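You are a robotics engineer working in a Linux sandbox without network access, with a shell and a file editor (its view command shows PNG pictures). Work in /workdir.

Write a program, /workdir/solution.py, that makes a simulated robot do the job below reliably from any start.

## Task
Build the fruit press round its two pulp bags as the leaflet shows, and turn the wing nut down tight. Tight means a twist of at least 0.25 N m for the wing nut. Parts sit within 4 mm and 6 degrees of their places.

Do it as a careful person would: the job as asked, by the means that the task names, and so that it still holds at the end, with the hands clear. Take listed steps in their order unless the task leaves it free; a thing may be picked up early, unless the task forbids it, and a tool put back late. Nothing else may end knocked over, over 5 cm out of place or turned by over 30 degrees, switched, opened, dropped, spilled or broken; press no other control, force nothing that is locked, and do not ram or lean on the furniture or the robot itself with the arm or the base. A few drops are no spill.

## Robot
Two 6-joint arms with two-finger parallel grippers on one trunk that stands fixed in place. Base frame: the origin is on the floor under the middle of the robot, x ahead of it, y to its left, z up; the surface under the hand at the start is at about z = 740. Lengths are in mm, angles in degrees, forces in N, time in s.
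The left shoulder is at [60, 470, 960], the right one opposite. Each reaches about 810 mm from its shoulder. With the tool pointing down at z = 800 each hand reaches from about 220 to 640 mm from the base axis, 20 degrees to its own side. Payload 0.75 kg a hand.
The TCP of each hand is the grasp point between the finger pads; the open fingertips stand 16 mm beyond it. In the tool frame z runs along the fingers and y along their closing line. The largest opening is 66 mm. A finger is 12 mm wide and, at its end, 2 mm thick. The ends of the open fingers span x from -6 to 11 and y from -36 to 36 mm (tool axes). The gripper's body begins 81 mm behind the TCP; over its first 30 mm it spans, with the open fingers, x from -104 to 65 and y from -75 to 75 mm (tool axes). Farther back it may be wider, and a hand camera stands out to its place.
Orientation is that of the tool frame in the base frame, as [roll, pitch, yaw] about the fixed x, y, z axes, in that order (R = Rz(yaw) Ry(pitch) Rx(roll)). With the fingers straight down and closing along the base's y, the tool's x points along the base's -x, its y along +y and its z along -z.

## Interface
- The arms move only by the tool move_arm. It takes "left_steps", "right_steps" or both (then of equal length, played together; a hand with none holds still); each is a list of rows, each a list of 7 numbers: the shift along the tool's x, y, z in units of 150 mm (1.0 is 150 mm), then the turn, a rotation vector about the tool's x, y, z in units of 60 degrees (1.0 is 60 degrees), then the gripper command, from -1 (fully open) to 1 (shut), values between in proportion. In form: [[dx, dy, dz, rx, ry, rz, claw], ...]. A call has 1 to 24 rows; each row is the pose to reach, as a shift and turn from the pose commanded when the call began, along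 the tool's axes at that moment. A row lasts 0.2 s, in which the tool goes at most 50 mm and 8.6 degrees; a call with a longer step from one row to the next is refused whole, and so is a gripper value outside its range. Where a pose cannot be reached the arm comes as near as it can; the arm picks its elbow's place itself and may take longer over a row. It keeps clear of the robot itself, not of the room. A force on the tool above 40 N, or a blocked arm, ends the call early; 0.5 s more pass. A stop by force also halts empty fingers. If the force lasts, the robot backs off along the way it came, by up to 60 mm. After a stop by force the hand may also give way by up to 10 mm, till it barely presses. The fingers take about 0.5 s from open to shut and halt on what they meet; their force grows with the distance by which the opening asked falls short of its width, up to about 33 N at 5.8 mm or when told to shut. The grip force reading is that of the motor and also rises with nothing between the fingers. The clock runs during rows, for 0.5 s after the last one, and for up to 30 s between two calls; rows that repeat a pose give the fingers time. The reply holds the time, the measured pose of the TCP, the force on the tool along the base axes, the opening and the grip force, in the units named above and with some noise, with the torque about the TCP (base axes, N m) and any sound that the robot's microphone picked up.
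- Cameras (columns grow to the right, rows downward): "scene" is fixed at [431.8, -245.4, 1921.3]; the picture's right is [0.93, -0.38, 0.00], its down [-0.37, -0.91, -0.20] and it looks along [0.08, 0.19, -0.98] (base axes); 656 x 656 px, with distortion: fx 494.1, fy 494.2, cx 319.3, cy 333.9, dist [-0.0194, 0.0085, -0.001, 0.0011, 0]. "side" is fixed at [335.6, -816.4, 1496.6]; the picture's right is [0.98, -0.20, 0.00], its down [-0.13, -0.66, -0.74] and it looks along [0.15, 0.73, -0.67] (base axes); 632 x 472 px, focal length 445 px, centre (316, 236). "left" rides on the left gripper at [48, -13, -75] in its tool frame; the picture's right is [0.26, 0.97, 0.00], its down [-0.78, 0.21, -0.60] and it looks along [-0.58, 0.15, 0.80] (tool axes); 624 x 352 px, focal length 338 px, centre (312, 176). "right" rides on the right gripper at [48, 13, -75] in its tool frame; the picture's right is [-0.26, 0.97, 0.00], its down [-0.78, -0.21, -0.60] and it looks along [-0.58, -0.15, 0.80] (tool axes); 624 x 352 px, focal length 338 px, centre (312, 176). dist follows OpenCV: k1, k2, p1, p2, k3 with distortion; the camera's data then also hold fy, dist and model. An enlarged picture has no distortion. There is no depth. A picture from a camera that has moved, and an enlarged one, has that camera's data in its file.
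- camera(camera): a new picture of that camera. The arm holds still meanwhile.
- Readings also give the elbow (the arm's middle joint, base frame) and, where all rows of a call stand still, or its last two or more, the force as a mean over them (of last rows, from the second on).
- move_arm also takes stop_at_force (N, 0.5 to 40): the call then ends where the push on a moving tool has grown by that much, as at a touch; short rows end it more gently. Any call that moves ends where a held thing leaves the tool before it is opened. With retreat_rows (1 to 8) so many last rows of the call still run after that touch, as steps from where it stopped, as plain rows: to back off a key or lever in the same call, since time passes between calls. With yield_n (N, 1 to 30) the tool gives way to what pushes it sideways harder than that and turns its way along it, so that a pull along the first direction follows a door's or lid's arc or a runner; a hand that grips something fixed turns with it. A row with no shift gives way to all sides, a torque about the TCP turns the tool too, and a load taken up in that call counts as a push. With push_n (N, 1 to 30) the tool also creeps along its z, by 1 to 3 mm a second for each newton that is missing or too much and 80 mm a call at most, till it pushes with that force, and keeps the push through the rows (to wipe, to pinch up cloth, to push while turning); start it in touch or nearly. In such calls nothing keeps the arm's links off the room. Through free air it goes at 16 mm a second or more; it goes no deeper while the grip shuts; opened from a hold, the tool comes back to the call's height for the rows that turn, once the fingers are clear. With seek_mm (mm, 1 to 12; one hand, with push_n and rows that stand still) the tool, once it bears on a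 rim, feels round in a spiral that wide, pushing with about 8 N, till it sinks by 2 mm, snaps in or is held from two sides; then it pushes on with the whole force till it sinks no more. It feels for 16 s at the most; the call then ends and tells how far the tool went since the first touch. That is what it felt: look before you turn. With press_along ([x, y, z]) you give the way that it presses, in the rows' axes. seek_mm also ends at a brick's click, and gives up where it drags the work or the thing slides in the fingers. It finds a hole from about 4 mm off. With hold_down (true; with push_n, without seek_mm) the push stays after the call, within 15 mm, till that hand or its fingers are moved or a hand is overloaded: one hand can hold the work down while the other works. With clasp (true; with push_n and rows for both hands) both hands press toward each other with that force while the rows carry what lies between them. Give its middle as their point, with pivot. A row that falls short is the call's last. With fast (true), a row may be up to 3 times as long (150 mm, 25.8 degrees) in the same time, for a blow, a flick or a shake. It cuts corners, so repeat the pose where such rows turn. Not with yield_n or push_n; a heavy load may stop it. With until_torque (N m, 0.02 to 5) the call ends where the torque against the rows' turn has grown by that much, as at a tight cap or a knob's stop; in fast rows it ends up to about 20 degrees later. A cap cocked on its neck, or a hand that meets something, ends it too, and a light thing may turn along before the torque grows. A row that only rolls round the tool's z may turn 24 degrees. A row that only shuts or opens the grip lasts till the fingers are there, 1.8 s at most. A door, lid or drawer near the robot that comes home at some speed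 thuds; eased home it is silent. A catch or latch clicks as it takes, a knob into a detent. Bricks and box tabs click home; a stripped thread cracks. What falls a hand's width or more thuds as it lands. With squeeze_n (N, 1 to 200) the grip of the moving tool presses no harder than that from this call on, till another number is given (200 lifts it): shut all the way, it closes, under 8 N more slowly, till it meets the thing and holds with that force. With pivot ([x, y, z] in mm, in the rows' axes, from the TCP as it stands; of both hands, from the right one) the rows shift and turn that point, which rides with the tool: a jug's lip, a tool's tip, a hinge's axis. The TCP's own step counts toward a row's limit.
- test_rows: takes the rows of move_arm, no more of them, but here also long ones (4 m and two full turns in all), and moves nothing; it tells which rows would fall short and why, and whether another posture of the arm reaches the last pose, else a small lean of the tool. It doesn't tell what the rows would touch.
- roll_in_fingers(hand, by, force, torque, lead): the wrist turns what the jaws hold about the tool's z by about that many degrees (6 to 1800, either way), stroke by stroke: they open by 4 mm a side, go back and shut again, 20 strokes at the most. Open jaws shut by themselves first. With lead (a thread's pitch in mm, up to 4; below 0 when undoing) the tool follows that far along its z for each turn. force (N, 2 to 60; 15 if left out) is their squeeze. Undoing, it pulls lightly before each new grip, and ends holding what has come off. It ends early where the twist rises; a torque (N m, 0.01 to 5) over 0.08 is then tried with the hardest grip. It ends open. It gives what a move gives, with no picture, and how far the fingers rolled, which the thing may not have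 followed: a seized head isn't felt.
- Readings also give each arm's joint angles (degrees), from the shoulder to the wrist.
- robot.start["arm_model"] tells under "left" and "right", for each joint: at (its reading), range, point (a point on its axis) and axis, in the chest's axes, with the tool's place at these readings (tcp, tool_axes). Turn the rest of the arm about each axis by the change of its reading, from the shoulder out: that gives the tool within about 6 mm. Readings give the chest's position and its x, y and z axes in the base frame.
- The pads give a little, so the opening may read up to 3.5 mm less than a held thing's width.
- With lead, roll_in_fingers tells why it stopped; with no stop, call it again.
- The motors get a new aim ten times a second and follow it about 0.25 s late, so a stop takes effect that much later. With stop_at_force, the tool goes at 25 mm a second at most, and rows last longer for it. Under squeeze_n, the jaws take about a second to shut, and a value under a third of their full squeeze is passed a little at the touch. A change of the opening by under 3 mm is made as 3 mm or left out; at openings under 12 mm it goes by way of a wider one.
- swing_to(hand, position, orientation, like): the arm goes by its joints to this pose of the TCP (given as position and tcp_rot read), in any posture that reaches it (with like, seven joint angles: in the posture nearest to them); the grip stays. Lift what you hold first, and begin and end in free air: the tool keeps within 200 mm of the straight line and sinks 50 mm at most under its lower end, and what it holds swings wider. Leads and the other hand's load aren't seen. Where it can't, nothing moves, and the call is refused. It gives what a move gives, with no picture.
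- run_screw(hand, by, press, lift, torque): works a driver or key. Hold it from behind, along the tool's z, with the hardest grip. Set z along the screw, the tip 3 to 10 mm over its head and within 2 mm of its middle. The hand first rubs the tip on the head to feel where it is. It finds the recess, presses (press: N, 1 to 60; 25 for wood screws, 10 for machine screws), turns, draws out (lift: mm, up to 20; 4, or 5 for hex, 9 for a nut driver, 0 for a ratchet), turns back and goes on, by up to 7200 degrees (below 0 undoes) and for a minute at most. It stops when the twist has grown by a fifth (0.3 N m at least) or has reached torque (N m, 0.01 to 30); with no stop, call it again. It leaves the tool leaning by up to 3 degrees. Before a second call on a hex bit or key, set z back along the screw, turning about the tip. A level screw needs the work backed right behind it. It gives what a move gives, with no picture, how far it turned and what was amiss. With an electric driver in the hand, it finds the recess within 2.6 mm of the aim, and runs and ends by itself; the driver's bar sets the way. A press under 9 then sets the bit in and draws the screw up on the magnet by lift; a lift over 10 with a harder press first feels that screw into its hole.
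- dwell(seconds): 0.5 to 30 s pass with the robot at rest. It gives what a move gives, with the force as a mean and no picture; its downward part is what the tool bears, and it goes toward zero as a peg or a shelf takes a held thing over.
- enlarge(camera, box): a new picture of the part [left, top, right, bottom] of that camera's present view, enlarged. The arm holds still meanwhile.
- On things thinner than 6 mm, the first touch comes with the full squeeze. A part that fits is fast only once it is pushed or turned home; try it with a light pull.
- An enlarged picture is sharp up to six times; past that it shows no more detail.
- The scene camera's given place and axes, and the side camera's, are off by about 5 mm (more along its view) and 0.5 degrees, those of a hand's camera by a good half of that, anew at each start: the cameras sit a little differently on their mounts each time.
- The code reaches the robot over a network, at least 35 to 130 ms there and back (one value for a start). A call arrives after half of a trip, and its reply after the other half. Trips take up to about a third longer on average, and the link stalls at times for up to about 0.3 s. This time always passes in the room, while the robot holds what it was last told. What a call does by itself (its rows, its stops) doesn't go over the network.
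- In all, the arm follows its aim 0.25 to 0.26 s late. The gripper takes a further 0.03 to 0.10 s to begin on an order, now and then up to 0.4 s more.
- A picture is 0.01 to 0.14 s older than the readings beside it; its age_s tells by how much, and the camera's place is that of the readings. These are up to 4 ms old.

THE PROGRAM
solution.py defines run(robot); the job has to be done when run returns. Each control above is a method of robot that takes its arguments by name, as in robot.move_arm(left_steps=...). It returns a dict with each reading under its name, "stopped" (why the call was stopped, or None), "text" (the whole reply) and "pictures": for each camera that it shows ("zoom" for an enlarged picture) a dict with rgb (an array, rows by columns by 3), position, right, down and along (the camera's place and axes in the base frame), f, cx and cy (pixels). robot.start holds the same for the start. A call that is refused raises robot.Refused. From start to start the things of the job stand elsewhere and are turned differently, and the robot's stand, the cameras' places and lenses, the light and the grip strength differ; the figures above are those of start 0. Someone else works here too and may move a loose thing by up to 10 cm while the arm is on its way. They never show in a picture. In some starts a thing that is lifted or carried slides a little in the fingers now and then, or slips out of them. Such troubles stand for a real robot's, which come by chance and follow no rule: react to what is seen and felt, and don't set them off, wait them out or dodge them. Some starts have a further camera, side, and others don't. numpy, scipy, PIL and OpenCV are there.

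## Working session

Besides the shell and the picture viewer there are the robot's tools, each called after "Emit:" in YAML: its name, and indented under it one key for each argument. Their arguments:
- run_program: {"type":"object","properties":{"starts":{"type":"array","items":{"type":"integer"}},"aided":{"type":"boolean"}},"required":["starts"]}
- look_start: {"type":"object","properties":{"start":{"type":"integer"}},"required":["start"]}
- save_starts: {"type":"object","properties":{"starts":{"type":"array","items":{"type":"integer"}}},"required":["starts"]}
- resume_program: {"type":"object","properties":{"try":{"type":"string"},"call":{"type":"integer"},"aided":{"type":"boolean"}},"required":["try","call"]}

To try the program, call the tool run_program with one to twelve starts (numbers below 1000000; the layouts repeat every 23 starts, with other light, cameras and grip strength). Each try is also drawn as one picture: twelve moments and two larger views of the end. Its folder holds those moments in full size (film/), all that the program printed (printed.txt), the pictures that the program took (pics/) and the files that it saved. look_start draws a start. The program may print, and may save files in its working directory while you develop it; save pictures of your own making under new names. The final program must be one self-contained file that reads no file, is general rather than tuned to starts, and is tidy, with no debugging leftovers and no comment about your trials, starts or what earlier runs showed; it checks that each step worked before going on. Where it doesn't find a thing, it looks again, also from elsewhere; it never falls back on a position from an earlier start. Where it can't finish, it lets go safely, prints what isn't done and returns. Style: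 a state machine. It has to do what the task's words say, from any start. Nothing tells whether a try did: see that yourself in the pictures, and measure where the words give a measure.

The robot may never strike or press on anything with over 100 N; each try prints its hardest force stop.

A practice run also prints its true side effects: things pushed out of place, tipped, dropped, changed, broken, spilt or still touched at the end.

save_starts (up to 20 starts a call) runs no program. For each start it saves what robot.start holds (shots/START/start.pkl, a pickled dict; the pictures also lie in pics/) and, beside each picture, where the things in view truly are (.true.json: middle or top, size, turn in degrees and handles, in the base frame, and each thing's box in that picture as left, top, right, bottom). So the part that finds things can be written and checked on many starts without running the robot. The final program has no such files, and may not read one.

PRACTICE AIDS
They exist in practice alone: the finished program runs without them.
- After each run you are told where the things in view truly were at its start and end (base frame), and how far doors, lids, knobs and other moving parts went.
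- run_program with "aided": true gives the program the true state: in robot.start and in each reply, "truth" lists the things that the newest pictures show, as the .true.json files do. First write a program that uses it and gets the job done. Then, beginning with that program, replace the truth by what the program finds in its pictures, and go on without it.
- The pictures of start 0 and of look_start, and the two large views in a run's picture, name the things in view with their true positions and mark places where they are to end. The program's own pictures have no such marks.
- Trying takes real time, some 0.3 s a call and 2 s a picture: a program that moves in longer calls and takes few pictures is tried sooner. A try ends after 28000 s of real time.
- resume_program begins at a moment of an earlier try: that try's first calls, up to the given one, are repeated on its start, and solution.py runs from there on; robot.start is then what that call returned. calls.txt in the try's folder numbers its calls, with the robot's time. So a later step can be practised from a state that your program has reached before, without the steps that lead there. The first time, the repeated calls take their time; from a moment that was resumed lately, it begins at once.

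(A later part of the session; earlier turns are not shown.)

```bash
cd /workdir; for s in 4 7 24 9 16 19 27; do echo == $s; grep -h "RESULT\|TROUBLE\|Error\|NUDGE None" runs/023_start$s/log.txt | cut -d' ' -f4- | sed 's/RESULT //; s/the right arm stopped: //; s/(the readings.*//; s/stopped in row.*limit//' | cut -c1-300 | uniq | head -14; done
```

```text
== 4
P free round p64 az4 x217: END t0 moved 56
R free round p64 az2 x224: END t0 moved 58
Q free round p64 az3 x230: END t0 moved 53
S free round p64 az8 x238: END t0 moved 56
P free round p58 az6 x236: END t0 moved 58
R free round p58 az6 x245: END t0 moved 58
Q free round p58 az5 x243: END t0 moved 57
S free round p58 az7 x249: END t0 moved 56
P free round p58 az9 x248: END t0 moved 58
TROUBLE no way R
== 7
S free round p64 az12 x207: END t0 moved 57
P free round p64 az12 x207: END t0 moved 60
R free round p64 az12 x212: END t0 moved 58
Q free round p64 az11 x210: END t0 moved 59
S free round p64 az13 x218: END t0 moved 57
P free round p58 az10 x217: END t0 moved 61
R free round p64 az10 x223: END t0 moved 59
Q free round p58 az11 x221: END t0 moved 60
S free round p58 az11 x226: END t0 moved 56
P free round p58 az9 x227: END t0 moved 61
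R free round p58 az9 x231: END t0 moved 58
== 24
TROUBLE  at 40 N 
R free flat p46 az-8 x-19: END t90 moved -1
TROUBLE  at 42 N 
S free flat p46 az-9 x-15: END t50 moved 95
TROUBLE the bag is not where it was
TROUBLE  at 40 N 
TROUBLE the bag is not where it was
R free flat p46 az-5 x-7: END t47 moved 93
TROUBLE the bag is not where it was
TROUBLE a pose is out of the right arm's reach
TROUBLE the bag is not where it was
R free flat p64 az164 x-130: END t88 moved -7
TROUBLE the bag is not where it was
S free flat p64 az159 x-141: END t90 moved -8
== 9
R step flat p52 az57 x151: [30,23 F23 b0 t90] [43,21 F14 b3 t84] [55,17 F16 b12 t64] [64,-4 F7 b-17 t90] [65,-3 F6 b-17 t90] [68,-2 F5 b-17 t90] [73,-3 F3 b-17 t90] [78,-2 F4 b-17 t90] [84,-2 F3 b-17 t90] END t90 moved -17
Q step flat p58 az40 x167: END t90 moved -1
TROUBLE the bag is not where it was
TROUBLE  at 40 N 
TROUBLE the bag lies otherwise than it seemed
S step flat p58 az28 x184: END t90 moved -10
TROUBLE the bag lies otherwise than it seemed
TROUBLE the bag is not where it was
TROUBLE the bag lies otherwise than it seemed
TROUBLE the bag is not where it was
TROUBLE the bag lies otherwise than it seemed
TROUBLE the bag is not where it was
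== 16
P step flat p46 az46 x165: [20,24 F32 b-1 t90] [22,25 F14 b1 t87] [31,27 F18 b8 t75] [40,27 F19 b17 t60] [46,27 F26 b21 t53] [55,24 F16 b28 t45] [67,20 F15 b38 t34] [81,0 F2 b2 t90] [86,-3 F-1 b2 t90] END t90 moved 2
R step flat p64 az31 x173: END t90 moved -6
Q free flat p58 az26 x208: END t0 moved 56
S free flat p58 az26 x215: END t0 moved 55
P free flat p52 az29 x221: END t0 moved 60
R free flat p52 az29 x220: END t0 moved 51
Q free flat p52 az31 x227: END t0 moved 53
S free flat p52 az32 x235: END t0 moved 54
NUDGE None
== 19
S step round p46 az36 x171: [27,23 F28 b2 t90] [33,25 F15 b5 t81] [37,25 F21 b8 t75] [48,25 F19 b17 t60] [57,23 F19 b26 t46] [73,-2 F2 b-9 t90] [79,-8 F-4 b-9 t90] [86,-9 F-7 b-9 t90] [92,-10 F-6 b-9 t90] END t90 moved -9
P step round p64 az19 x184: END t90 moved -1
R step round p64 az18 x185: END t90 moved -3
Q step round p64 az17 x188: END t90 moved -1
S step round p64 az17 x190: END t0 moved 57
P free round p46 az28 x212: END t0 moved 60
R free round p46 az28 x216: END t0 moved 59
Q free round p46 az27 x215: END t0 moved 56
S free round p46 az29 x224: END t0 moved 58
P free round p46 az31 x224: END t0 moved 61
R free round p46 az31 x228: END t0 moved 56
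Q free round p46 az33 x229: END t0 moved 57
== 27
S step round p64 az9 x176: [30,19 F30 b0 t90] [36,20 F16 b3 t82] [45,19 F18 b9 t69] [52,17 F15 b16 t57] [70,1 F2 b-5 t90] [77,-6 F-2 b-5 t90] [81,-7 F-2 b-5 t90] [86,-7 F-2 b-5 t90] [94,-7 F-3 b-5 t90] END t90 moved -5
P step round p64 az3 x177: END t90 moved -1
R step round p64 az2 x182: END t90 moved -1
Q step round p64 az3 x179: END t90 moved -4
S free round p46 az-10 x201: END t0 moved 58
P free round p58 az-9 x205: END t0 moved 60
R free round p52 az-10 x208: END t0 moved 57
Q free round p64 az-7 x215: END t0 moved 55
S free round p52 az-8 x218: END t0 moved 58
P free round p58 az-8 x219: END t0 moved 56
R free round p52 az-8 x226: END t0 moved 57
Q free round p58 az-7 x230: END t0 moved 56
```

```bash
cd /workdir && ls && ls src tmp && wc -l src/*.py && cat build.sh && cat src/52_nudging.py
```

```text
build.sh
dev.py
devlog.py
devstarts.py
dv.py
exp1.py
exp2.py
exp3.py
exp4.py
exp5.py
exp6.py
exp_arm.py
exp_arm2.py
exp_ba.py
exp_ba2.py
exp_fit.py
fv.py
kin.py
lg
lib.py
mock.py
mock0.py
off.py
pics
py
rs.py
runs
shots
solution.py
src
st
start0
tmp
tools_mont.py
tools_sub.py
src:
10_geometry.py
20_kit.py
25_parts.py
30_vision.py
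35_finder.py
40_arm_model.py
45_arm.py
50_planner.py
52_nudging.py
55_leaflet.py
60_cell.py
70_skills.py
75_nut.py
80_machine.py

tmp:
G.pkl
V.pkl
V2.pkl
V3.pkl
a.png
a1.py
a2.py
an3.py
an3b.py
an4.py
an5.py
an6.py
b.png
b1.py
b2.py
cal.pkl
cal2.pkl
cal3.pkl
d1.py
d2.py
data.pkl
e0.png
e1.png
e1.py
e2.png
e2.py
e3.png
e3.py
e4.png
e4.py
e5.png
e5.py
e6.py
edges.py
f0.png
f1.png
f10.png
f11.png
f12.png
f13.png
f14.png
f15.png
f16.png
f17.png
f18.png
f19.png
f2.png
f20.png
f21.png
f22.png
f3.png
f4.png
f5.png
f6.png
f7.png
f8.png
f9.png
fails0.pkl
fails1.pkl
fails10.pkl
fails11.pkl
fails12.pkl
fails13.pkl
fails14.pkl
fails15.pkl
fails16.pkl
fails17.pkl
fails18.pkl
fails19.pkl
fails2.pkl
fails20.pkl
fails21.pkl
fails22.pkl
fails3.pkl
fails4.pkl
fails5.pkl
fails6.pkl
fails7.pkl
fails8.pkl
fails9.pkl
fing_005_start0_left.png
fing_005_start0_right.png
fing_005_start23_left.png
fing_005_start23_right.png
fitk.py
fs.sh
g0.png
g1.png
g1.py
g2.png
g2.py
g3.png
g4.png
grip.py
h1.py
i1.py
i1_0.pkl
i1_1.pkl
i2.py
log.pkl
m.png
m_exp.py
m_first.py
mkdata.py
mock0
mock1
mock10
mock11
mock14
mock15
mock16
mock19
mock3
mock4
mock5
mock6
mock7
mock8
mock9
o0.txt
o1.txt
o2.txt
p1.py
p2.py
p3.py
p4.py
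p5.py
parts0.pkl
parts1.pkl
parts10.pkl
parts11.pkl
parts12.pkl
parts13.pkl
parts14.pkl
parts15.pkl
parts16.pkl
parts17.pkl
parts18.pkl
parts19.pkl
parts2.pkl
parts20.pkl
parts21.pkl
parts22.pkl
parts3.pkl
parts4.pkl
parts5.pkl
parts6.pkl
parts7.pkl
parts8.pkl
parts9.pkl
q1.py
q2.py
q3.py
q4.py
q5.py
q6.py
r1.py
r2.py
r3.py
r4.py
r5.py
r6.py
rs
s_bag.png
s_block.png
s_board.png
s_hoop.png
s_nut.png
s_plate.png
s_sleeve.png
s_stave.png
servo19.pkl
src_v1
src_v2
src_v3
src_v4
src_v5
t1.py
t10.py
t11.py
t12.py
t13.py
t14.py
t15.py
t16.py
t17.py
t18.py
t19.py
t2.py
t20.py
t3.py
t4.py
t5.py
t6.py
t7.py
t8.py
t9.py
tips.py
top0.png
top1.png
top10.png
top11.png
top12.png
top13.png
top14.png
top15.png
top16.png
top17.png
top18.png
top19.png
top2.png
top20.png
top21.png
top22.png
top3.png
top4.png
top5.png
top6.png
top7.png
top8.png
top9.png
tops0.png
tops12.png
tops18.png
tops6.png
   296 src/10_geometry.py
    20 src/20_kit.py
   151 src/25_parts.py
   347 src/30_vision.py
   144 src/35_finder.py
   202 src/40_arm_model.py
   240 src/45_arm.py
   403 src/50_planner.py
   157 src/52_nudging.py
    19 src/55_leaflet.py
   188 src/60_cell.py
   323 src/70_skills.py
   136 src/75_nut.py
   218 src/80_machine.py
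  2844 total
#!/bin/bash
# usage: build.sh [extra dev files]; lib.py = the sources alone, solution.py = sources + extras
cd /workdir; cat src/*.py > lib.py; cat lib.py "$@" > solution.py


# ---------------------------------------------------------------- planning to move a part with the fingertips

FINGERTIP, HOVER = np.array([5.5, 0, 16]), 7.0
# Parts under this weight may be dragged along the bench by their top, and passed to and fro.
LIGHT = 0.06
# Standing a bag up: how far the fingertips have drawn and sunk, and how hard they draw and press down.
# They ease off as it rises, or its lower end would shoot away.
TIPPING = np.array([(0, 0, 0, 9), (20, 0, 2.5, 8), (35, 0, 1, 4), (45, 1, 0, 1), (55, 5, 0, 0), (65, 12, 0, 0),
                    (75, 16, 0, 0), (88, 8, 0, 0)])


class Nudge(Taking):
    """How the fingertips move a part without holding it. They come to it like in a Taking, go through
    shifts from there, exerting a force at each, and leave it at the pose outcome."""

    def __init__(self, arm, part, tool, opening, q, score, shifts, forces, outcome):
        super().__init__(arm, part, inv(part.pose) @ tool, None, opening, 0.0, q, score)
        self.shifts, self.forces, self.outcome = np.array(shifts), np.array(forces), outcome


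def flats(part):
    """Spots on a part, with their normals, that are wide enough for a fingertip."""
    spots, normals = apply(part.pose, part.kind.points), part.kind.normals @ part.pose[:3, :3].T
    around = 7 * unit(np.cross(normals[:, None], np.vstack([np.eye(3), -np.eye(3)])))
    wide = part.solids.distance((spots - 3 * normals)[:, None] + around, 1).max(1) < 0
    return spots[wide], normals[wide]


def handholds(part, count=14):
    """Spots far apart, with their normals, to drag a light part by its top or to push a part by its side."""
    spots, normals = flats(part)
    height = GROUND.distance(spots)
    good = (((normals[:, 2] > 0.65) & (part.kind.weight < LIGHT))
            | ((normals[:, 2] > -0.65) & (normals[:, 2] < 0.3) & (height > 11) & (height < 28)))
    spots, normals, chosen = spots[good], normals[good], [0][:good.sum()]
    while len(chosen) < min(count, len(spots)):
        chosen.append(np.linalg.norm(spots[:, None] - spots[chosen], axis=2).min(1).argmax())
    return zip(spots[chosen], normals[chosen])


def slides(part, spot, strokes, steps=8):
    """A part's poses (stroke, step) while a fingertip that sticks to a spot on it makes straight strokes."""
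    gyration = 0.72 * ((part.points - part.middle)[:, :2] ** 2).sum(1).max()
    poses = [part.pose + np.zeros((len(strokes), 1, 1))]
    for step in range(steps):
        contact = spot + strokes * step / steps
        lever = (contact - poses[-1][:, :3, 3]) * [1, 1, 0]
        spin = np.cross(lever, strokes / steps)[:, 2] / (gyration + (lever ** 2).sum(1))
        poses.append(shift(contact + strokes / steps) @ turn(Z, np.degrees(spin)) @ shift(-contact) @ poses[-1])
    return np.stack(poses[1:], 1)


def unhindered(part, poses, obstacles):
    """Whether a part can go through the poses (last stack axis) without running into the obstacles."""
    sunk = np.minimum(obstacles.distance(apply(part.pose, part.kind.dots), 0), 0)
    return (obstacles.distance(apply(poses, part.kind.dots), 0) - sunk).min((-1, -2)) > -1.5


def stroking(arm, part, spot, normal, strokes, outcomes, obstacles):
    """For each stroke the best Nudge, if any, by which the shut fingers make it from a spot on a part."""
    aims = (turn(Z, azimuth(part.middle - arm.shoulder) + np.arange(-100, 101, 20))[:, None, None]
            @ turn(Y, np.arange(120, 181, 12))[:, None] @ turn(Z, np.array([0, 180, 90, -90]))).reshape(-1, 4, 4)
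    tools, touch = shift(spot + HOVER * normal) @ aims @ shift(-FINGERTIP), -HOVER * normal
    scores = appraise(arm, tools[:, None], 0.0, obstacles + part.solids)[0] + np.abs(aims[:, 2, 0]) - 2 * aims[:, :3, 2] @ normal
    tools, on_top = tools[ranked(scores, 24)[::2]], normal[2] > 0.5
    for stroke, outcome in zip(strokes, outcomes):
        scores, q = appraise(arm, shift(touch + np.outer((0, 0.3, 0.65, 1), stroke)) @ tools[:, None], 0.0, obstacles)
        for i in ranked(scores - 0.1 * np.arange(len(tools)), 1):
            yield Nudge(arm, part, tools[i], 0.0, q[i], scores[i] - np.linalg.norm(stroke) / 40,
                        [touch, touch + stroke, stroke], on_top * np.array([-6 * Z, 2 * unit(stroke) - 6 * Z, 0 * Z]), outcome)


def slidings(arm, part, obstacles):
    """The Nudges by which an arm can slide a part along the bench."""
    for spot, normal in handholds(part):
        ways = AROUND[AROUND @ (spot - part.middle) > -20] if normal[2] > 0.5 else heading(azimuth(-normal) + np.array([0, 18, -18, 33, -33]))
        strokes = np.vstack([length * ways for length in (30, 55, 85, 120)])
        poses = slides(part, spot, strokes)
        free = unhindered(part, poses, obstacles + GROUND) & (poses[:, -1, 0, 3] > -200) & (np.abs(poses[:, -1, 1, 3]) < 520)
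        yield from stroking(arm, part, spot, normal, strokes[free], poses[free, -1], obstacles)


def tippings(arm, part, obstacles):
    """The Nudges that stand a fallen bag on an end: two fingertips press on it near that end and draw it over."""
    pitches, flips = np.array(list(itertools.product((58, 50, 66, 42), (0, 180)))).T
    for way in np.outer((1, -1), part.pose[:3, 2])[:2 * fallen(part)]:
        ahead, up = unit(way * [1, 1, 0]), unit(Z - way[2] * way)
        hinge, start = part.middle + 40 * way - 19.5 * up, part.middle + 21 * way + 19.5 * up + 10 * Z
        poses = shift(hinge) @ turn(np.cross(Z, ahead), np.linspace(0, angle_between(way, -Z), 7)) @ shift(-hinge) @ part.pose
        if not unhindered(part, shift(4 * Z) @ poses[1:], obstacles.grown(3)):
            continue
        foot = apply(poses[-1], part.kind.corners)
        on_step = np.ptp(GROUND.distance(foot[foot[:, 2] < poses[-1, 2, 3]] + 14 * Z)) > 4
        shifts, forces = TIPPING[:, :2] @ [ahead, -Z] - 10 * Z, TIPPING[:, 2:] @ [ahead, -Z]
        tools = shift(start) @ pointing(azimuth(ahead), pitches, flips) @ shift(-FINGERTIP)
        scores, q = appraise(arm, shift(shifts[[0, 3, 6, 7]]) @ tools[:, None], 24.0, obstacles)
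        scores = scores - np.abs(pitches - 57) / 10 - 22 * on_step
        yield from (Nudge(arm, part, tools[i], 24.0, q[i], scores[i], shifts, forces, poses[-1]) for i in ranked(scores, 2))


def tippable(arms, part, obstacles):
    """The score of the best Nudge that stands a part up."""
    return max((nudge.score for arm in arms for nudge in tippings(arm, part, obstacles)), default=-np.inf)


def havens(arms, part, obstacles):
    """Poses round a fallen bag from which it could be stood up."""
    spots = part.middle + list(itertools.product(range(-100, 101, 50), range(-100, 101, 50), [0]))
    poses = (shift(spots)[:, None] @ turn(Z, np.arange(-75, 91, 25)) @ shift(-part.middle) @ part.pose).reshape(-1, 4, 4)
    return [T for T in poses[unhindered(part, poses[:, None], obstacles + GROUND)] if tippable(arms, Part(BAG, T), obstacles) > -5]


def prospect(arms, nudge, obstacles, refuges):
    """How handily a part will lie after a Nudge; refuges are its havens, if it is a fallen bag."""
    moved = Part(nudge.part.kind, nudge.outcome)
    if fallen(moved):
        farther = min((np.linalg.norm(apply(T - moved.pose, BAG.corners), axis=1).mean() for T in refuges), default=0)
        ease = max(tippable(arms, moved, obstacles), -6 - farther / 3) - 15
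    else:
        ease = np.sort(pick_options(nudge.arm, moved, obstacles, *SQUARE[0])[0] + Grasps.of(moved.kind).merits)[-40:].clip(-12).mean()
    return (ease + obstacles.distance(moved.points, 40).mean() / 4 - 10 * pinned(moved, obstacles)
            - max(np.linalg.norm(moved.middle - nudge.arm.shoulder) - 600, 0) / 8)


def plan_nudging(arms, parts, job, values, surroundings, failures):
    """The Nudge after which one of the parts is best to be taken, or else lies most handily; None if there is none."""
    nudges = [nudge for part in parts for arm in arms if np.linalg.norm(part.middle - arm.shoulder) < 830
              for sort in (tippings, slidings) for nudge in sort(arm, part, surroundings(part))]
    distinct = {}
    for nudge in nudges:
        nudge.score -= 7 * likeness(nudge.tool, failures)
    for nudge in sorted(nudges, key=lambda nudge: nudge.score):
        distinct[tuple((twist(nudge.outcome @ inv(nudge.part.pose) @ shift(nudge.part.middle)) / 14).round())] = nudge
    refuges = {part: havens(arms, part, surroundings(part)) for part in parts if fallen(part)}
    ranking = sorted(distinct.values(),
                     key=lambda nudge: -nudge.score - prospect(arms, nudge, surroundings(nudge.part), refuges.get(nudge.part)))
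    possible = [nudge for nudge in ranking[:25] if nudge.find_way(surroundings(nudge.part))]
    return next((nudge for nudge in possible[:10] if fallen(nudge.part)
                 or plan_picking(arms, [Part(job.kind, nudge.outcome)], job, values,
                                 lambda _: surroundings(nudge.part), [], SQUARE)), next(iter(possible), None))


def plan_adjusting(arms, part, goal, obstacles):
    """The best Nudge that drags a part in the press by its top to a goal close by; None if there is none.
    From its trailing end, a tall part is least likely to tip."""
    spots, normals = flats(part)
    nudges, way = [], unit((goal[:3, 3] - part.middle) * [1, 1, 0])
    for spot in spots[normals[:, 2] > 0.9]:
        stroke = (apply(goal @ inv(part.pose), spot[None]) - spot) * [1, 1, 0]
        outcomes = slides(part, spot, stroke)[:, -1]
        left = np.linalg.norm(apply(outcomes[0] - goal, part.kind.corners)[:, :2], axis=1).max()
        for nudge in (nudge for arm in arms for nudge in stroking(arm, part, spot, Z, stroke, outcomes, obstacles)):
            nudge.score -= 2 * left + (spot - part.middle) @ way / 8
            nudges.append(nudge)
    return next((nudge for nudge in sorted(nudges, key=lambda nudge: -nudge.score)[:10] if nudge.find_way(obstacles)), None)
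```

```bash
cd /workdir && cat src/20_kit.py src/50_planner.py && cat tmp/m_exp.py
```

```text
# ---------------------------------------------------------------- the bench

TABLE, MAT, RACK, FLOOR, SPINDLE_TOP = 740.0, 752.0, 776.0, 818.0, 982.0
MAT_OUTLINE = oblong(330, 860) + [-50, 0]
SOCKETS = [oblong(39.4, 19.2) + [38.2 + x, 258.2 + y] for x in (-33, 33) for y in range(-92, 93, 46)]

GROUND = Solids.box((-255, 600), (-590, 590), (TABLE - 40, TABLE)) + Solids.prism(MAT_OUTLINE, TABLE - 10, MAT)
RACK_SOLID = Solids.union(Solids.prism(outline, MAT - 10, RACK) for outline in SOCKETS)
BENCH = GROUND + RACK_SOLID
BENCH_EDGES = Edges.union([Edges.wall(MAT_OUTLINE, 0, MAT, "top", 16),
                           *(Edges.wall(outline, 0, RACK, "top", 14) for outline in SOCKETS)])
OTHER_EDGES = Edges.union([Edges.wall(oblong(900, 1180) + [195, 0], 0, TABLE, "top", 30),
                           Edges.wall(MAT_OUTLINE, TABLE, MAT, "foot", 16),
                           *(Edges.wall(outline, MAT, RACK, "foot sides", 14) for outline in SOCKETS),
                           *(Edges.wall(oblong(31.4, 11.4)[::-1] + outline.mean(0), 0, RACK, "top", 14)
                             for outline in SOCKETS)])
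# The counter beside the table and the leaflet's stand, with room for what lies on them.
FURNITURE = Solids.box((-300, 600), (-900, -600), (700, 830)) + Solids.box((370, 600), (-320, 320), (700, 1050))


# ---------------------------------------------------------------- planning moves

# How far each finger stands off a part before taking it from the bench or the other hand, and after letting it go.
STAND_OFF, RECEIVING, LET_GO = 5.0, 8.0, 2.5
# What it costs if the other hand, or the same one, has to take a part anew.
PASSING, RETAKING = 5.0, 11.0
LIFT = np.array([0, -1.0, 0, 0, 0, 0])


def comfort(q):
    """Zero for an easy posture, less near a straight elbow or wrist or a joint's end, -inf for none."""
    elbow, wrist = q[..., 2], np.abs(q[..., 4])
    spare = np.minimum(q - LOWEST, HIGHEST - q).min(-1)
    strain = np.maximum(45 - elbow, 0) / 7 + np.maximum(30 - wrist, 0) / 5 + np.maximum(15 - spare, 0) / 5
    return np.where((spare > 5) & (wrist > 12), -strain, -np.inf)


def postures(arm, tools):
    """The joint angles along short tool paths (path, stop) in both wrist postures, and each path's comfort."""
    q = arm.calibration.joints(tools)
    return q, np.where((np.abs(np.diff(q, axis=1)) > 50).any((1, 3)), -np.inf, comfort(q).min(1))


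def hand_room(tools, openings, obstacles, most=5.0):
    """How far a gripper is from the obstacles; its fingertips may brush the ground."""
    points = hand_points(tools, openings)
    ground = GROUND.gap(points, HAND_BALLS[:, 3], most).min(-1)
    return np.minimum(obstacles.gap(points, HAND_BALLS[:, 3], most).min(-1), 4 + 2 * ground)


def appraise(arm, tools, openings, obstacles):
    """A score for each short tool path (path, stop), with the joint angles at its first stop."""
    q, ease = postures(arm, tools)
    ease = ease - 0.002 * np.abs(np.nan_to_num(q[:, 0] - arm.q)).max(-1)
    openings, room = np.broadcast_to(openings, tools.shape[:2]), np.where(np.isfinite(ease).any(1), 5.0, 0.0)
    for stop in range(tools.shape[1]):
        live = room > 0
        room[live] = np.minimum(room[live], hand_room(tools[live, stop], openings[live, stop], obstacles))
    return np.where(room > 0, ease.max(1) + room, -np.inf), q[np.arange(len(q)), 0, ease.argmax(1)]


def ranked(scores, most):
    """The indices of the best finite scores."""
    order = np.argsort(-scores)[:most]
    return order[np.isfinite(scores[order])]


class Way:
    """A way out of a tight spot: two shifts from it, and the joint angles at the spot and after each shift."""

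    def __init__(self, shifts, q, score):
        self.shifts, self.q, self.score = shifts, q, score

    def outward(self, tool):
        return shift(self.shifts) @ tool


def way_out(arm, tool, q, opening, obstacles, liked, load=None, fit=lambda shifts: True):
    """The roomiest Way from a tool pose whose shifts are fit, in one of the liked directions if they are free;
    None if there is none."""
    posture, obstacles = int(q[4] < 0), obstacles + GROUND
    points, radii = hand_points(tool, opening), HAND_BALLS[:, 3]
    if load:
        points = np.vstack([points, apply(tool @ load.pose, load.kind.dots)])
        radii = np.append(radii, np.zeros(len(load.kind.dots)))
    sunk = np.minimum(obstacles.gap(points, radii, 0), 0)
    first_choice = [[35 * way, 70 * way] for way in unit(liked)]
    others = [[50 * way, 115 * way] for way in unit([*liked, *(AROUND[::2] + 3 * Z)])]
    others += [[35 * way, 70 * way] for way in unit([*(AROUND + 0.3 * Z), *(AROUND + 1.3 * Z)])]
    others += [[far * way + 2 * Z, (far + 10) * way + 56 * Z] for far in (28, 65) for way in AROUND]
    for shifts in (np.array(first_choice), np.array(others)):
        first, last = shifts[:, :1], shifts[:, 1:]
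        stops = np.hstack([first * [[0.15], [0.4], [0.7], [1]], first + (last - first) * [[0.3], [0.65], [1]]])
        angles, ease = postures(arm, shift(np.hstack([0 * first, stops])) @ tool)
        live = np.nonzero(np.isfinite(ease[:, posture]))[0]
        for stop in (1, 3):
            live = live[(obstacles.gap(points + stops[live, stop, None], radii, 0) - sunk).min(-1) > -1]
        gaps = (obstacles.gap(points + stops[live][:, :, None], radii, 25) - sunk).min(-1)
        wanted = 1 + 0.3 * np.linalg.norm(stops[live], axis=2)
        scores = 4 * (np.minimum(gaps / wanted, 1).mean(1) - 1) + 0.3 * ease[live, posture] - 0.2 * live / len(shifts)
        for i in ranked(np.where((gaps.min(1) > -1) & (gaps[:, -1] > 12), scores, -np.inf), 10):
            if fit(shifts[live[i]]):
                return Way(shifts[live[i]], angles[live[i], [0, 4, 7], posture], scores[i])
    return None


def passable(arm, corners, obstacles):
    """Whether the arm stays clear between postures; near the ends it may be as close as it is there."""
    q = np.vstack([np.linspace(a, b, int(np.abs(b - a).max() / 3) + 2) for a, b in zip(corners, corners[1:])])
    room = arm.room(q, obstacles)
    along = np.append(0, np.cumsum(np.abs(np.diff(q, axis=0)) @ [8, 8, 6, 2, 3, 1]))
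    needed = [end - 2 + 0.08 * np.maximum(far - 150, 0) for end, far in ((room[0], along), (room[-1], along[-1] - along))]
    return (room >= np.minimum(26, np.minimum(*needed))).all() and ((q > LOWEST) & (q < HIGHEST)).all()


def clearings(arm, q, obstacles):
    """Postures near q, with more room, that the arm reaches without coming closer to anything."""
    steps = np.random.default_rng(0).normal(size=(90, 6)) * [7, 6, 9, 9, 9, 9] + 9 * LIFT
    room = arm.room(q + steps[:, None] * np.linspace(0, 1, 6)[:, None], obstacles, 60)
    return q + steps[ranked(np.where(room.min(1) > np.minimum(room[:, 0] - 2, 26), room.mean(1), -np.inf), 4)]


def route(arm, goal, obstacles):
    """Postures through which the arm can swing to the readings goal; None if none are found."""
    start, middle, random = arm.q, (arm.q + goal) / 2, np.random.default_rng(0)

    def detours():
        yield []
        yield from ([q + up * LIFT] for up in (8, 16, 28) for q in (start, goal, middle))
        yield from ([start + a * LIFT, goal + b * LIFT] for a, b in ((8, 8), (16, 16), (6, 20), (20, 6), (28, 28)))
        ends = list(itertools.product(clearings(arm, start, obstacles), clearings(arm, goal, obstacles)))
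        yield from ends
        for scatter in (0, 1, 1, 1):
            yield from ([a, middle + 25 * LIFT + scatter * random.normal(size=6) * [18, 12, 18, 25, 25, 25], b] for a, b in ends)

    return next(([*vias, goal] for vias in detours()
                 if all(abs(q[4]) > 12 for q in vias) and passable(arm, [start, *vias, goal], obstacles)), None)


def viewpoint(arm, eyes, target, worth, obstacles, upright=0.0):
    """The readings for the best place of the arm's camera to look at a target. worth rates the eyes;
    upright is the merit of a picture in which tall things show between the fingers."""
    along = unit(target - eyes)
    right = unit(np.cross(along, Z + 0.01 * X))
    cameras = pose(np.stack([right, np.cross(along, right), along], -1), eyes)
    rolls = np.arange(0, 360, 20)
    q = arm.calibration.joints(cameras[:, None] @ turn(Z, rolls) @ inv(arm.calibration.mount))
    scores = comfort(q) - 0.01 * np.abs(np.nan_to_num(q - arm.q)).max(-1) - 2 * (q[..., 2] < 36)
    scores += upright * np.abs(heading(rolls)[:, :1])
    for eye, usable in enumerate(np.isfinite(scores).any((1, 2))):
        scores[eye] += worth(eyes[eye]) if usable else 0
    best = q.reshape(-1, 6)[ranked(scores.ravel(), 400)]
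    for some in np.array_split(best, 10):
        for q in some[arm.room(some, obstacles + GROUND) > 24]:
            return q
    return None


# ---------------------------------------------------------------- planning grasps

class Grasps:
    """The tool's poses in a part's frame that take hold of it: poses[twin, grasp], with widths and merits."""

    def __init__(self, kind):
        def frame(axis, middle):
            across = unit(np.cross(axis, np.roll(axis, 1)))
            return pose(np.column_stack([across, axis, np.cross(across, axis)]), middle)

        rows = [(frame(axis, middle) @ turn(Y, lean) @ turn(Z, flip) @ shift(-PAD - shallow * Z), width, merit - shallow / 2)
                for axis, middle, width, merit in kind.pinches
                for lean in range(0, 360, kind.lean) for flip in (0, 180) for shallow in (0, 3)]
        poses, widths, merits = map(np.array, zip(*rows))
        key = np.einsum("tgij,ij->tg", kind.twins[:, None] @ poses, np.sqrt(np.arange(2, 18)).reshape(4, 4)).min(0)
        keep = np.isin(np.arange(len(key)), np.unique(key.round(4), return_index=True)[1])
        keep &= kind.solids.gap(hand_points(poses, widths + 2 * STAND_OFF), HAND_BALLS[:, 3], 1).min(1) > 0
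        keep &= kind.solids.distance(hand_points(poses, widths), 1).min(1) > -1.5
        self.poses, self.widths, self.merits = kind.twins[:, None] @ poses[keep], widths[keep], merits[keep]

    @staticmethod
    @functools.cache
    def of(kind):
        return Grasps(kind)


class Job:
    """A place for a part: any of some goals. entry: how high above it the part is still free. drops: the
    heights above it at which the part may be let go, with their merits. play: how far off it may be aimed."""

    def __init__(self, kind, goals, entry, drops, play):
        self.kind, self.goals, self.entry, self.drops, self.play = kind, goals.reshape(-1, 4, 4), entry, drops, play

    def at(self, T):
        return Job(self.kind, T @ self.goals, self.entry, self.drops, self.play)

    @property
    def middle(self):
        return self.goals[0, :3, 3]

    @property
    def poised(self):
        return self.entry + 4

    def appraise(self, arm, tools, widths, drop, obstacles):
        """Scores and joint angles for the tool poses that hold the part at a goal, letting go at the height drop."""
        heights = [drop, self.poised, (drop + self.poised) / 2][:2 + (self.poised - drop > 40)]
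        openings = np.reshape(widths, (-1, 1)) + 2 * LET_GO * (np.arange(len(heights)) == 0)
        return appraise(arm, shift(np.outer(heights, Z)) @ tools[:, None], openings, obstacles)

    def values(self, arm, obstacles):
        """How good each of the kind's grasps is for this job."""
        grasps = Grasps.of(self.kind)
        tools = (self.goals[:, None, None] @ grasps.poses).reshape(-1, 4, 4)
        widths, values = np.resize(grasps.widths, len(tools)), np.full(len(tools), -np.inf)
        for drop, merit in self.drops:
            left = values < merit + 3
            values[left] = np.maximum(values[left], self.appraise(arm, tools[left], widths[left], drop, obstacles)[0] + merit)
        return values.reshape(-1, len(grasps.widths)).max(0) + grasps.merits


class Taking:
    """How an arm takes a part: the tool in the part's frame as it comes (approach) and once the jaws have
    squared the part (grasp), the opening before and the width after, and the way in. taker is the arm
    that is to take the part anew before it goes into the press, if any."""

    def __init__(self, arm, part, approach, grasp, opening, width, q, score, taker=None):
        self.arm, self.part, self.approach, self.grasp = arm, part, approach, grasp
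        self.opening, self.width, self.q, self.score, self.taker = opening, width, q, score, taker
        self.way = None

    @property
    def tool(self):
        return self.part.pose @ self.approach

    def find_way(self, obstacles):
        """Plans a way in on which the hand's camera has the part in view."""
        def in_view(shifts):
            return min(self.arm.sight(tool, self.opening, self.part, obstacles) for tool in shift(shifts) @ self.tool) >= 10

        self.way = way_out(self.arm, self.tool, self.q, self.opening, obstacles + self.part.solids, backward(self.tool),
                           fit=in_view)
        return self.way is not None


class Putting:
    """How an arm sets a part down: the goal, the height of letting go, and the ways in and out."""

    def __init__(self, goal, drop, way_in, way_back, score):
        self.goal, self.drop, self.way_in, self.way_back, self.score = goal, drop, way_in, way_back, score


def pointing(azimuths, pitch, flip):
    """Tool orientations that point inward from some azimuths, pitched down, with the closing line level."""
    return turn(Z, azimuths) @ turn(Y, -90 - pitch) @ turn(Z, flip)


def backward(tool):
    """The directions in which open fingers best come and go; the first keeps the work in the camera's view."""
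    return [0.35 * tool[:3, 0] - tool[:3, 2], -tool[:3, 2], Z]


def plan_putting(arm, load, width, job, obstacles):
    """The best Putting for a load as it is held; None if there is none."""
    goals, options = (job.goals[:, None] @ load.kind.twins).reshape(-1, 4, 4), []
    for drop, merit in job.drops:
        scores, q = job.appraise(arm, goals @ inv(load.pose), width, drop, obstacles)
        options += [(scores[i] + merit, goals[i], drop, q[i]) for i in ranked(scores, 3)]
    for score, goal, drop, q in sorted(options, key=lambda option: -option[0])[:5]:
        low, high = shift([drop * Z, job.poised * Z]) @ goal @ inv(load.pose)
        way_in = way_out(arm, high, q, width, obstacles, [Z], load)
        way_back = way_in and way_out(arm, low, q, width + 2 * LET_GO, obstacles + load.kind.solids.at(goal), backward(low))
        if way_back:
            return Putting(goal, drop, way_in, way_back, score + way_in.score)
    return None


def laying(arm, kind, rest, obstacles):
    """A Job that lays a part on any free spot of the mat, as in the pose rest."""
    spots = np.array(list(itertools.product(range(-170, 70, 45), SIDE[arm.hand] * np.arange(150, 400, 45), [0])))
    goals = (shift(spots)[:, None] @ turn(Z, np.arange(0, 360, 30)) @ rest).reshape(-1, 4, 4)
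    points = apply(goals, kind.outline)
    room = np.where(GROUND.distance(points * [1, 1, 0] + (MAT - 1) * Z, 1).max(1) < 0, obstacles.distance(points).min(1), 0)
    return Job(kind, goals[np.argsort(-room)[:max(12, min(120, (room > 25).sum()))]], 8, [(0, 0), (4, -2), (8, -6)], 3.0)


def plan_passing(giver, load, width, taker, values, obstacles):
    """Where a giver holds its load for the taker (readings), and the taker's Taking; None if there is no way."""
    grasps = Grasps.of(load.kind)
    twin, index = np.nonzero(np.broadcast_to(values > values.max() - 6, grasps.poses.shape[:2]))
    tools, openings = load.pose @ grasps.poses[twin, index], grasps.widths[index] + 2 * RECEIVING
    hand, room = finger_solids(width + 2 * STAND_OFF) + HAND_SOLID, np.full(len(tools), 8.0)
    for back, away in ((0, 0), (25, 0), (0, 25), (60, 0), (0, 60)):
        live = room > 2
        points = hand_points(shift(away * Z) @ tools[live] @ shift(-back * Z), openings[live])
        room[live] = np.minimum(room[live], hand.gap(points, HAND_BALLS[:, 3], 8).min(1))
    worth = np.where(room > 2, values[index] + 0.6 * room - 2 * tools[:, 2, 2], -np.inf)

    spots = apply(giver.calibration.base, np.array(list(itertools.product((330, 380), (-70, 0, 70), (920, 1000)))))
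    turns = (turn(Z, -SIDE[giver.hand] * np.arange(-20, 141, 20))[:, None, None]
             @ turn(Y, np.arange(60, 181, 20))[:, None] @ turn(Z, np.arange(0, 360, 30))).reshape(-1, 4, 4)
    holds = shift(np.resize(spots, (len(turns) + 1, 3))[np.random.default_rng(0).permutation(len(turns))]) @ turns
    holds = holds @ shift(-load.middle)
    q_giver, ease = postures(giver, holds[:, None] @ shift([0 * Z, -60 * Z]))
    ease = ease - 0.006 * np.abs(np.nan_to_num(q_giver[:, 0] - giver.q)).max(-1)
    good = ranked(ease.max(1), len(holds))
    good = good[(hand_room(holds[good], width, obstacles, 25) > 24)
                & (obstacles.distance(apply(holds[good] @ load.pose, load.kind.outline), 30).min(1) > 25)]
    holds, q_giver, ease = holds[good], q_giver[good, 0, ease[good].argmax(1)], ease[good].max(1)

    for i in ranked(worth, 40)[::4]:
        scores, q_taker = appraise(taker, holds[:, None] @ tools[i] @ shift([0 * Z, -60 * Z]), openings[i], obstacles.grown(15))
        scores = scores + ease - 0.002 * holds[:, 2, 3]
        for k in ranked(scores, 3):
            grasp = grasps.poses[twin[i], index[i]]
            taking = Taking(taker, Part(load.kind, holds[k] @ load.pose), grasp, grasp, openings[i],
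                            grasps.widths[index[i]], q_taker[k], values[index[i]])
            if taking.find_way(obstacles + giver.solids(q_giver[k], width)):
                return q_giver[k], taking
    return None


def plan_lending(giver, load, width, taker, values, obstacles):
    """A passing after which the giver can take the part back with a grasp of good value; None if there is none."""
    passing = plan_passing(giver, load, width, taker, Grasps.of(load.kind).merits, obstacles)
    lent = passing and Part(load.kind, inv(passing[1].grasp))
    return passing if passing and plan_passing(taker, lent, passing[1].width, giver, values, obstacles) else None


def plan_showing(arm, obstacles):
    """Two tool poses in free air in which the scene camera sees a load from the side, and the readings at the first."""
    spots = np.array(list(itertools.product((330, 380), SIDE[arm.hand] * np.array([20, 120]), (1040, 1090))))
    turns = turn(Z, -SIDE[arm.hand] * np.arange(0, 91, 30))[:, None, None] @ turn(Y, 100) @ turn(
        Z, np.array([(90, 40), (90, 140), (-90, -40), (-90, -140)]))
    paths = (arm.calibration.base @ shift(spots)[:, None, None, None] @ turns).reshape(-1, 2, 4, 4)
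    scores, q = appraise(arm, paths, arm.opening, obstacles)
    scores = scores + obstacles.distance(paths[:, 0, :3, 3], 130) / 10
    if not np.isfinite(scores.max()):
        raise Trouble(f"the {arm.hand} arm has no room to show what it holds")
    return paths[scores.argmax()], q[scores.argmax()]


def fallen(part):
    """Whether a part is a bag that lies on its flat or its round side, where it is too wide for the jaws."""
    return part.kind is BAG and abs(part.pose[2, 2]) < 0.4 and abs(part.pose[2, 0]) > 0.75


def pinned(part, obstacles):
    """Whether something lies on a part or stands over it."""
    points = apply(part.pose, part.kind.dots)
    sunk = np.minimum(obstacles.distance(points, 0), 0)
    return (obstacles.distance(points + 9 * Z, 0) - sunk).min() < -2


def pick_options(arm, part, obstacles, yaw, lean, stand_off):
    """For each grasp of a part, the best way to come at it: score, tool pose, twin, opening and joint angles.

    The hand comes turned about the vertical by yaw, and leaning toward its shoulder by lean.
    """
    grasps, skew = Grasps.of(part.kind), np.hypot(yaw, lean)
    tools = part.pose @ grasps.poses
    if skew:
        outward = part.middle - arm.shoulder
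        pinches = tools @ shift(PAD)
        pinches[..., :3, :3] = rot(lean * unit(np.cross(outward, Z))) @ rot(yaw * Z) @ pinches[..., :3, :3]
        tools, obstacles = pinches @ shift(-PAD), obstacles + part.solids
    openings = np.minimum(grasps.widths + 2 * stand_off + 0.5 * skew, FULL_OPENING)
    scores, q = appraise(arm, tools.reshape(-1, 1, 4, 4) @ shift([0 * Z, -25 * Z]),
                         np.tile(openings, len(tools))[:, None], obstacles)
    scores = scores.reshape(tools.shape[:2])
    best = scores.argmax(0), np.arange(len(openings))
    return (scores[best] - 0.12 * abs(yaw) - 0.2 * abs(lean), tools[best], grasps.poses[best],
            openings, q.reshape(tools.shape[:2] + (6,))[best])


SQUARE = [(0, 0, STAND_OFF)]
ASKEW = [(0, 0, 3)] + [(yaw, lean, 3) for yaw in (0, -13, 13, -26, 26) for lean in (0, 12, 24, -12, -24) if yaw or lean]


def likeness(tools, others):
    """How many of the other tool poses are much like each of the tools."""
    return sum((np.linalg.norm(tools[..., :3, 3] - T[:3, 3], axis=-1) < 20) & (np.abs(tools[..., :3, 1] @ T[:3, 1]) > 0.9)
               & (tools[..., :3, 2] @ T[:3, 2] > 0.95) for T in others)


def plan_picking(arms, parts, job, values, surroundings, failures, styles):
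    """The best Taking of one of the parts that lets the job be done, if need be by way of the other hand
    or by taking the part anew with the same one.

    values[arm] rates the grasps for the job; surroundings(part) gives the obstacles without that part;
    failures are tool poses that did not work. Parts beside the press go first, while they can be got at.
    """
    grasps, options, best = Grasps.of(job.kind), [], max(value.max() for value in values.values())
    for part, (arm, other), style in itertools.product(parts, (arms, arms[::-1]), styles):
        if np.linalg.norm(part.middle - arm.shoulder) > 830 or fallen(part):
            continue
        obstacles = surroundings(part)
        scores, tools, squared, openings, q = pick_options(arm, part, obstacles, *style)
        beside = np.hypot(*part.middle[:2]) < 200 and part.middle[0] > -60
        scores = scores + 12 * min(part.quality, 0.62) - 10 * pinned(part, obstacles) - 7 * likeness(tools, failures) + 6 * beside
        for taker, total in ((None, scores + values[arm]),
                             (other, scores + grasps.merits + values[other].max() - PASSING),
                             (arm, scores + grasps.merits + best - RETAKING)):
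            options += [Taking(arm, part, inv(part.pose) @ tools[i], squared[i], openings[i], grasps.widths[i], q[i],
                               total[i], taker) for i in ranked(total, 18)[::3]]
    for taking in sorted(options, key=lambda taking: -taking.score)[:40]:
        arm, taker, obstacles = taking.arm, taking.taker, surroundings(taking.part)
        load = Part(job.kind, inv(taking.grasp))
        then = laying(arm, job.kind, job.kind.rests[0], obstacles) if taker is arm else job
        if (taking.find_way(obstacles)
                and way_out(arm, taking.tool, taking.q, taking.width, obstacles, [Z], Part(job.kind, inv(taking.approach)))
                and (plan_passing(arm, load, taking.width, taker, values[taker], obstacles) if taker not in (None, arm)
                     else plan_putting(arm, load, taking.width, then, obstacles))):
            return taking
    return None


def plan_taking(*task):
    """A square Taking if there is a good one, else the better of that and a skewed one."""
    square = plan_picking(*task, SQUARE)
    if square and square.score > 3:
        return square
    return max(filter(None, (square, plan_picking(*task, ASKEW))), key=lambda taking: taking.score, default=None)
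def main(b):
    s=which(b.cell.robot); cell=b.cell; L=LEAFLET; D.cap=400; b.jobs=L[12:13]; G=globals()
    if s in (4,7,24): tp=tippings; G['tippings']=lambda *a:[n for n in tp(*a) if n.score>-10]
    b.start(); b.survey(); b.rate_grasps()
    p=[p for p in cell.loose if fallen(p)][0]; B=cell.arms[1].calibration.base; last=[p.middle]; oth=[o.middle for o in cell.loose if o.kind is BAG and o is not p][0]
    def truth():
        for cam in ('right','scene'):
            r=cell.robot.camera(camera=cam)
            ts=[t for t in r.get('truth',[]) if t['name']=='pulp bag' and np.linalg.norm(apply(B,np.array([t['centre']]))[0]-oth)>30]
            if ts: last[0]=apply(B,np.array([ts[0]['centre']]))[0]; return last[0],ts[0]['yaw'],ts[0]['tilt']
        return last[0],0,-1
    c0,y0,_=truth(); P0=p.pose.copy()
    def update():
        c,y,t=truth()
        if t>60: p.pose=shift((c-c0)+P0[:3,3])@turn(Z,(y-y0+90)%180-90)@shift(-P0[:3,3])@P0
        return c,t
    V=[('P',0,22,10,10,0),('R',1,20,8,8,0),('Q',0,19,12,7,1),('S',1,16,9,6,1)]; k=s; first=True
    while True:
      try:
        update(); n=plan_nudging(cell.arms,[p],b.job,b.values,cell.obstacles,[]); LOG('NUDGE',describe(n))
        if not n: return
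        if not n.opening: nudge_part(cell,n); continue
        name,roll,d,N0,N1,fol=V[k%len(V)]; k+=1; arm=n.arm; ahead=unit(n.shifts[-1]*[1,1,0]); tip=apply(n.tool,FINGERTIP[None])[0]-(d-22)*ahead; ob=cell.obstacles(p)
        pit,fl=np.array(list(itertools.product((46,52,58,64),(90,-90) if roll else (0,180)))).T; n.opening=0. if roll else 24.
        tools=shift(tip)@pointing(azimuth(ahead),pit,fl)@shift(-FINGERTIP); sc,q=appraise(arm,shift(n.shifts[[0,3,6]])@tools[:,None],n.opening,ob)
        for i in ranked(sc-pit/6,8):
            n.approach,n.q=inv(p.pose)@tools[i],q[i]
            if n.find_way(ob): break
        else: LOG('TROUBLE no way',name); continue
        hover(cell,n,ON_BENCH); T=n.tool; c1,_,t1=truth(); sink=-(10+2*roll)*Z
        xs=np.arange(0,71,7.); out=f'{name} {"step" if n.score<-10 else "free"} {"round" if p.pose[2,0]>0 else "flat"} p{pit[i]} az{azimuth(-ahead):.0f} x{p.middle[0]:.0f}:'
        Ns=np.interp(xs,(25,60),(N0,N1)); zs=np.interp(xs,(35,50,70),(0,-6,-14))*fol
        def note():
            c,y,t=truth(); tip=apply(arm.tool,FINGERTIP[None])[0]-p.middle; F=B[:3,:3]@D.move[arm.hand+'_contact_force']
            return f' [{tip@ahead:.0f},{tip[2]:.0f} F{F[2]:.0f} b{(c-c1)@ahead:.0f} t{t}]'
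        tools=shift(sink+np.outer(xs,ahead)+np.outer(zs,Z))@T; Fs=(np.outer(0.25*Ns*(xs<30)*(xs>0),ahead)-np.outer(Ns,Z))
        if first and n.score<-10:
            for Tk,f in zip(tools[:9],Fs): arm.glide(Tk,pace=6,forces=f); out+=note()
        else: arm.glide(*tools,pace=8,forces=Fs)
        first=False
        arm.glide(shift(16*ahead+12*Z)@arm.tool); c,t=update(); out+=f' END t{t} moved {(c-c1)@ahead:.0f}'; LOG('RESULT',out)
        if t<45:
            start=shift(c+36*ahead+20*Z)@pointing(azimuth(ahead),46,fl[i])@shift(-FINGERTIP)
            arm.glide(start); arm.glide(shift(-16*ahead)@start,shift(-46*ahead+16*Z)@start,free=False); arm.glide(shift(16*Z)@start)
        arm.glide(shift(50*Z)@arm.tool)
      except Trouble as e:
        LOG('TROUBLE',e); arm=cell.arms[1]; arm.swing(arm.q+5*LIFT)
```

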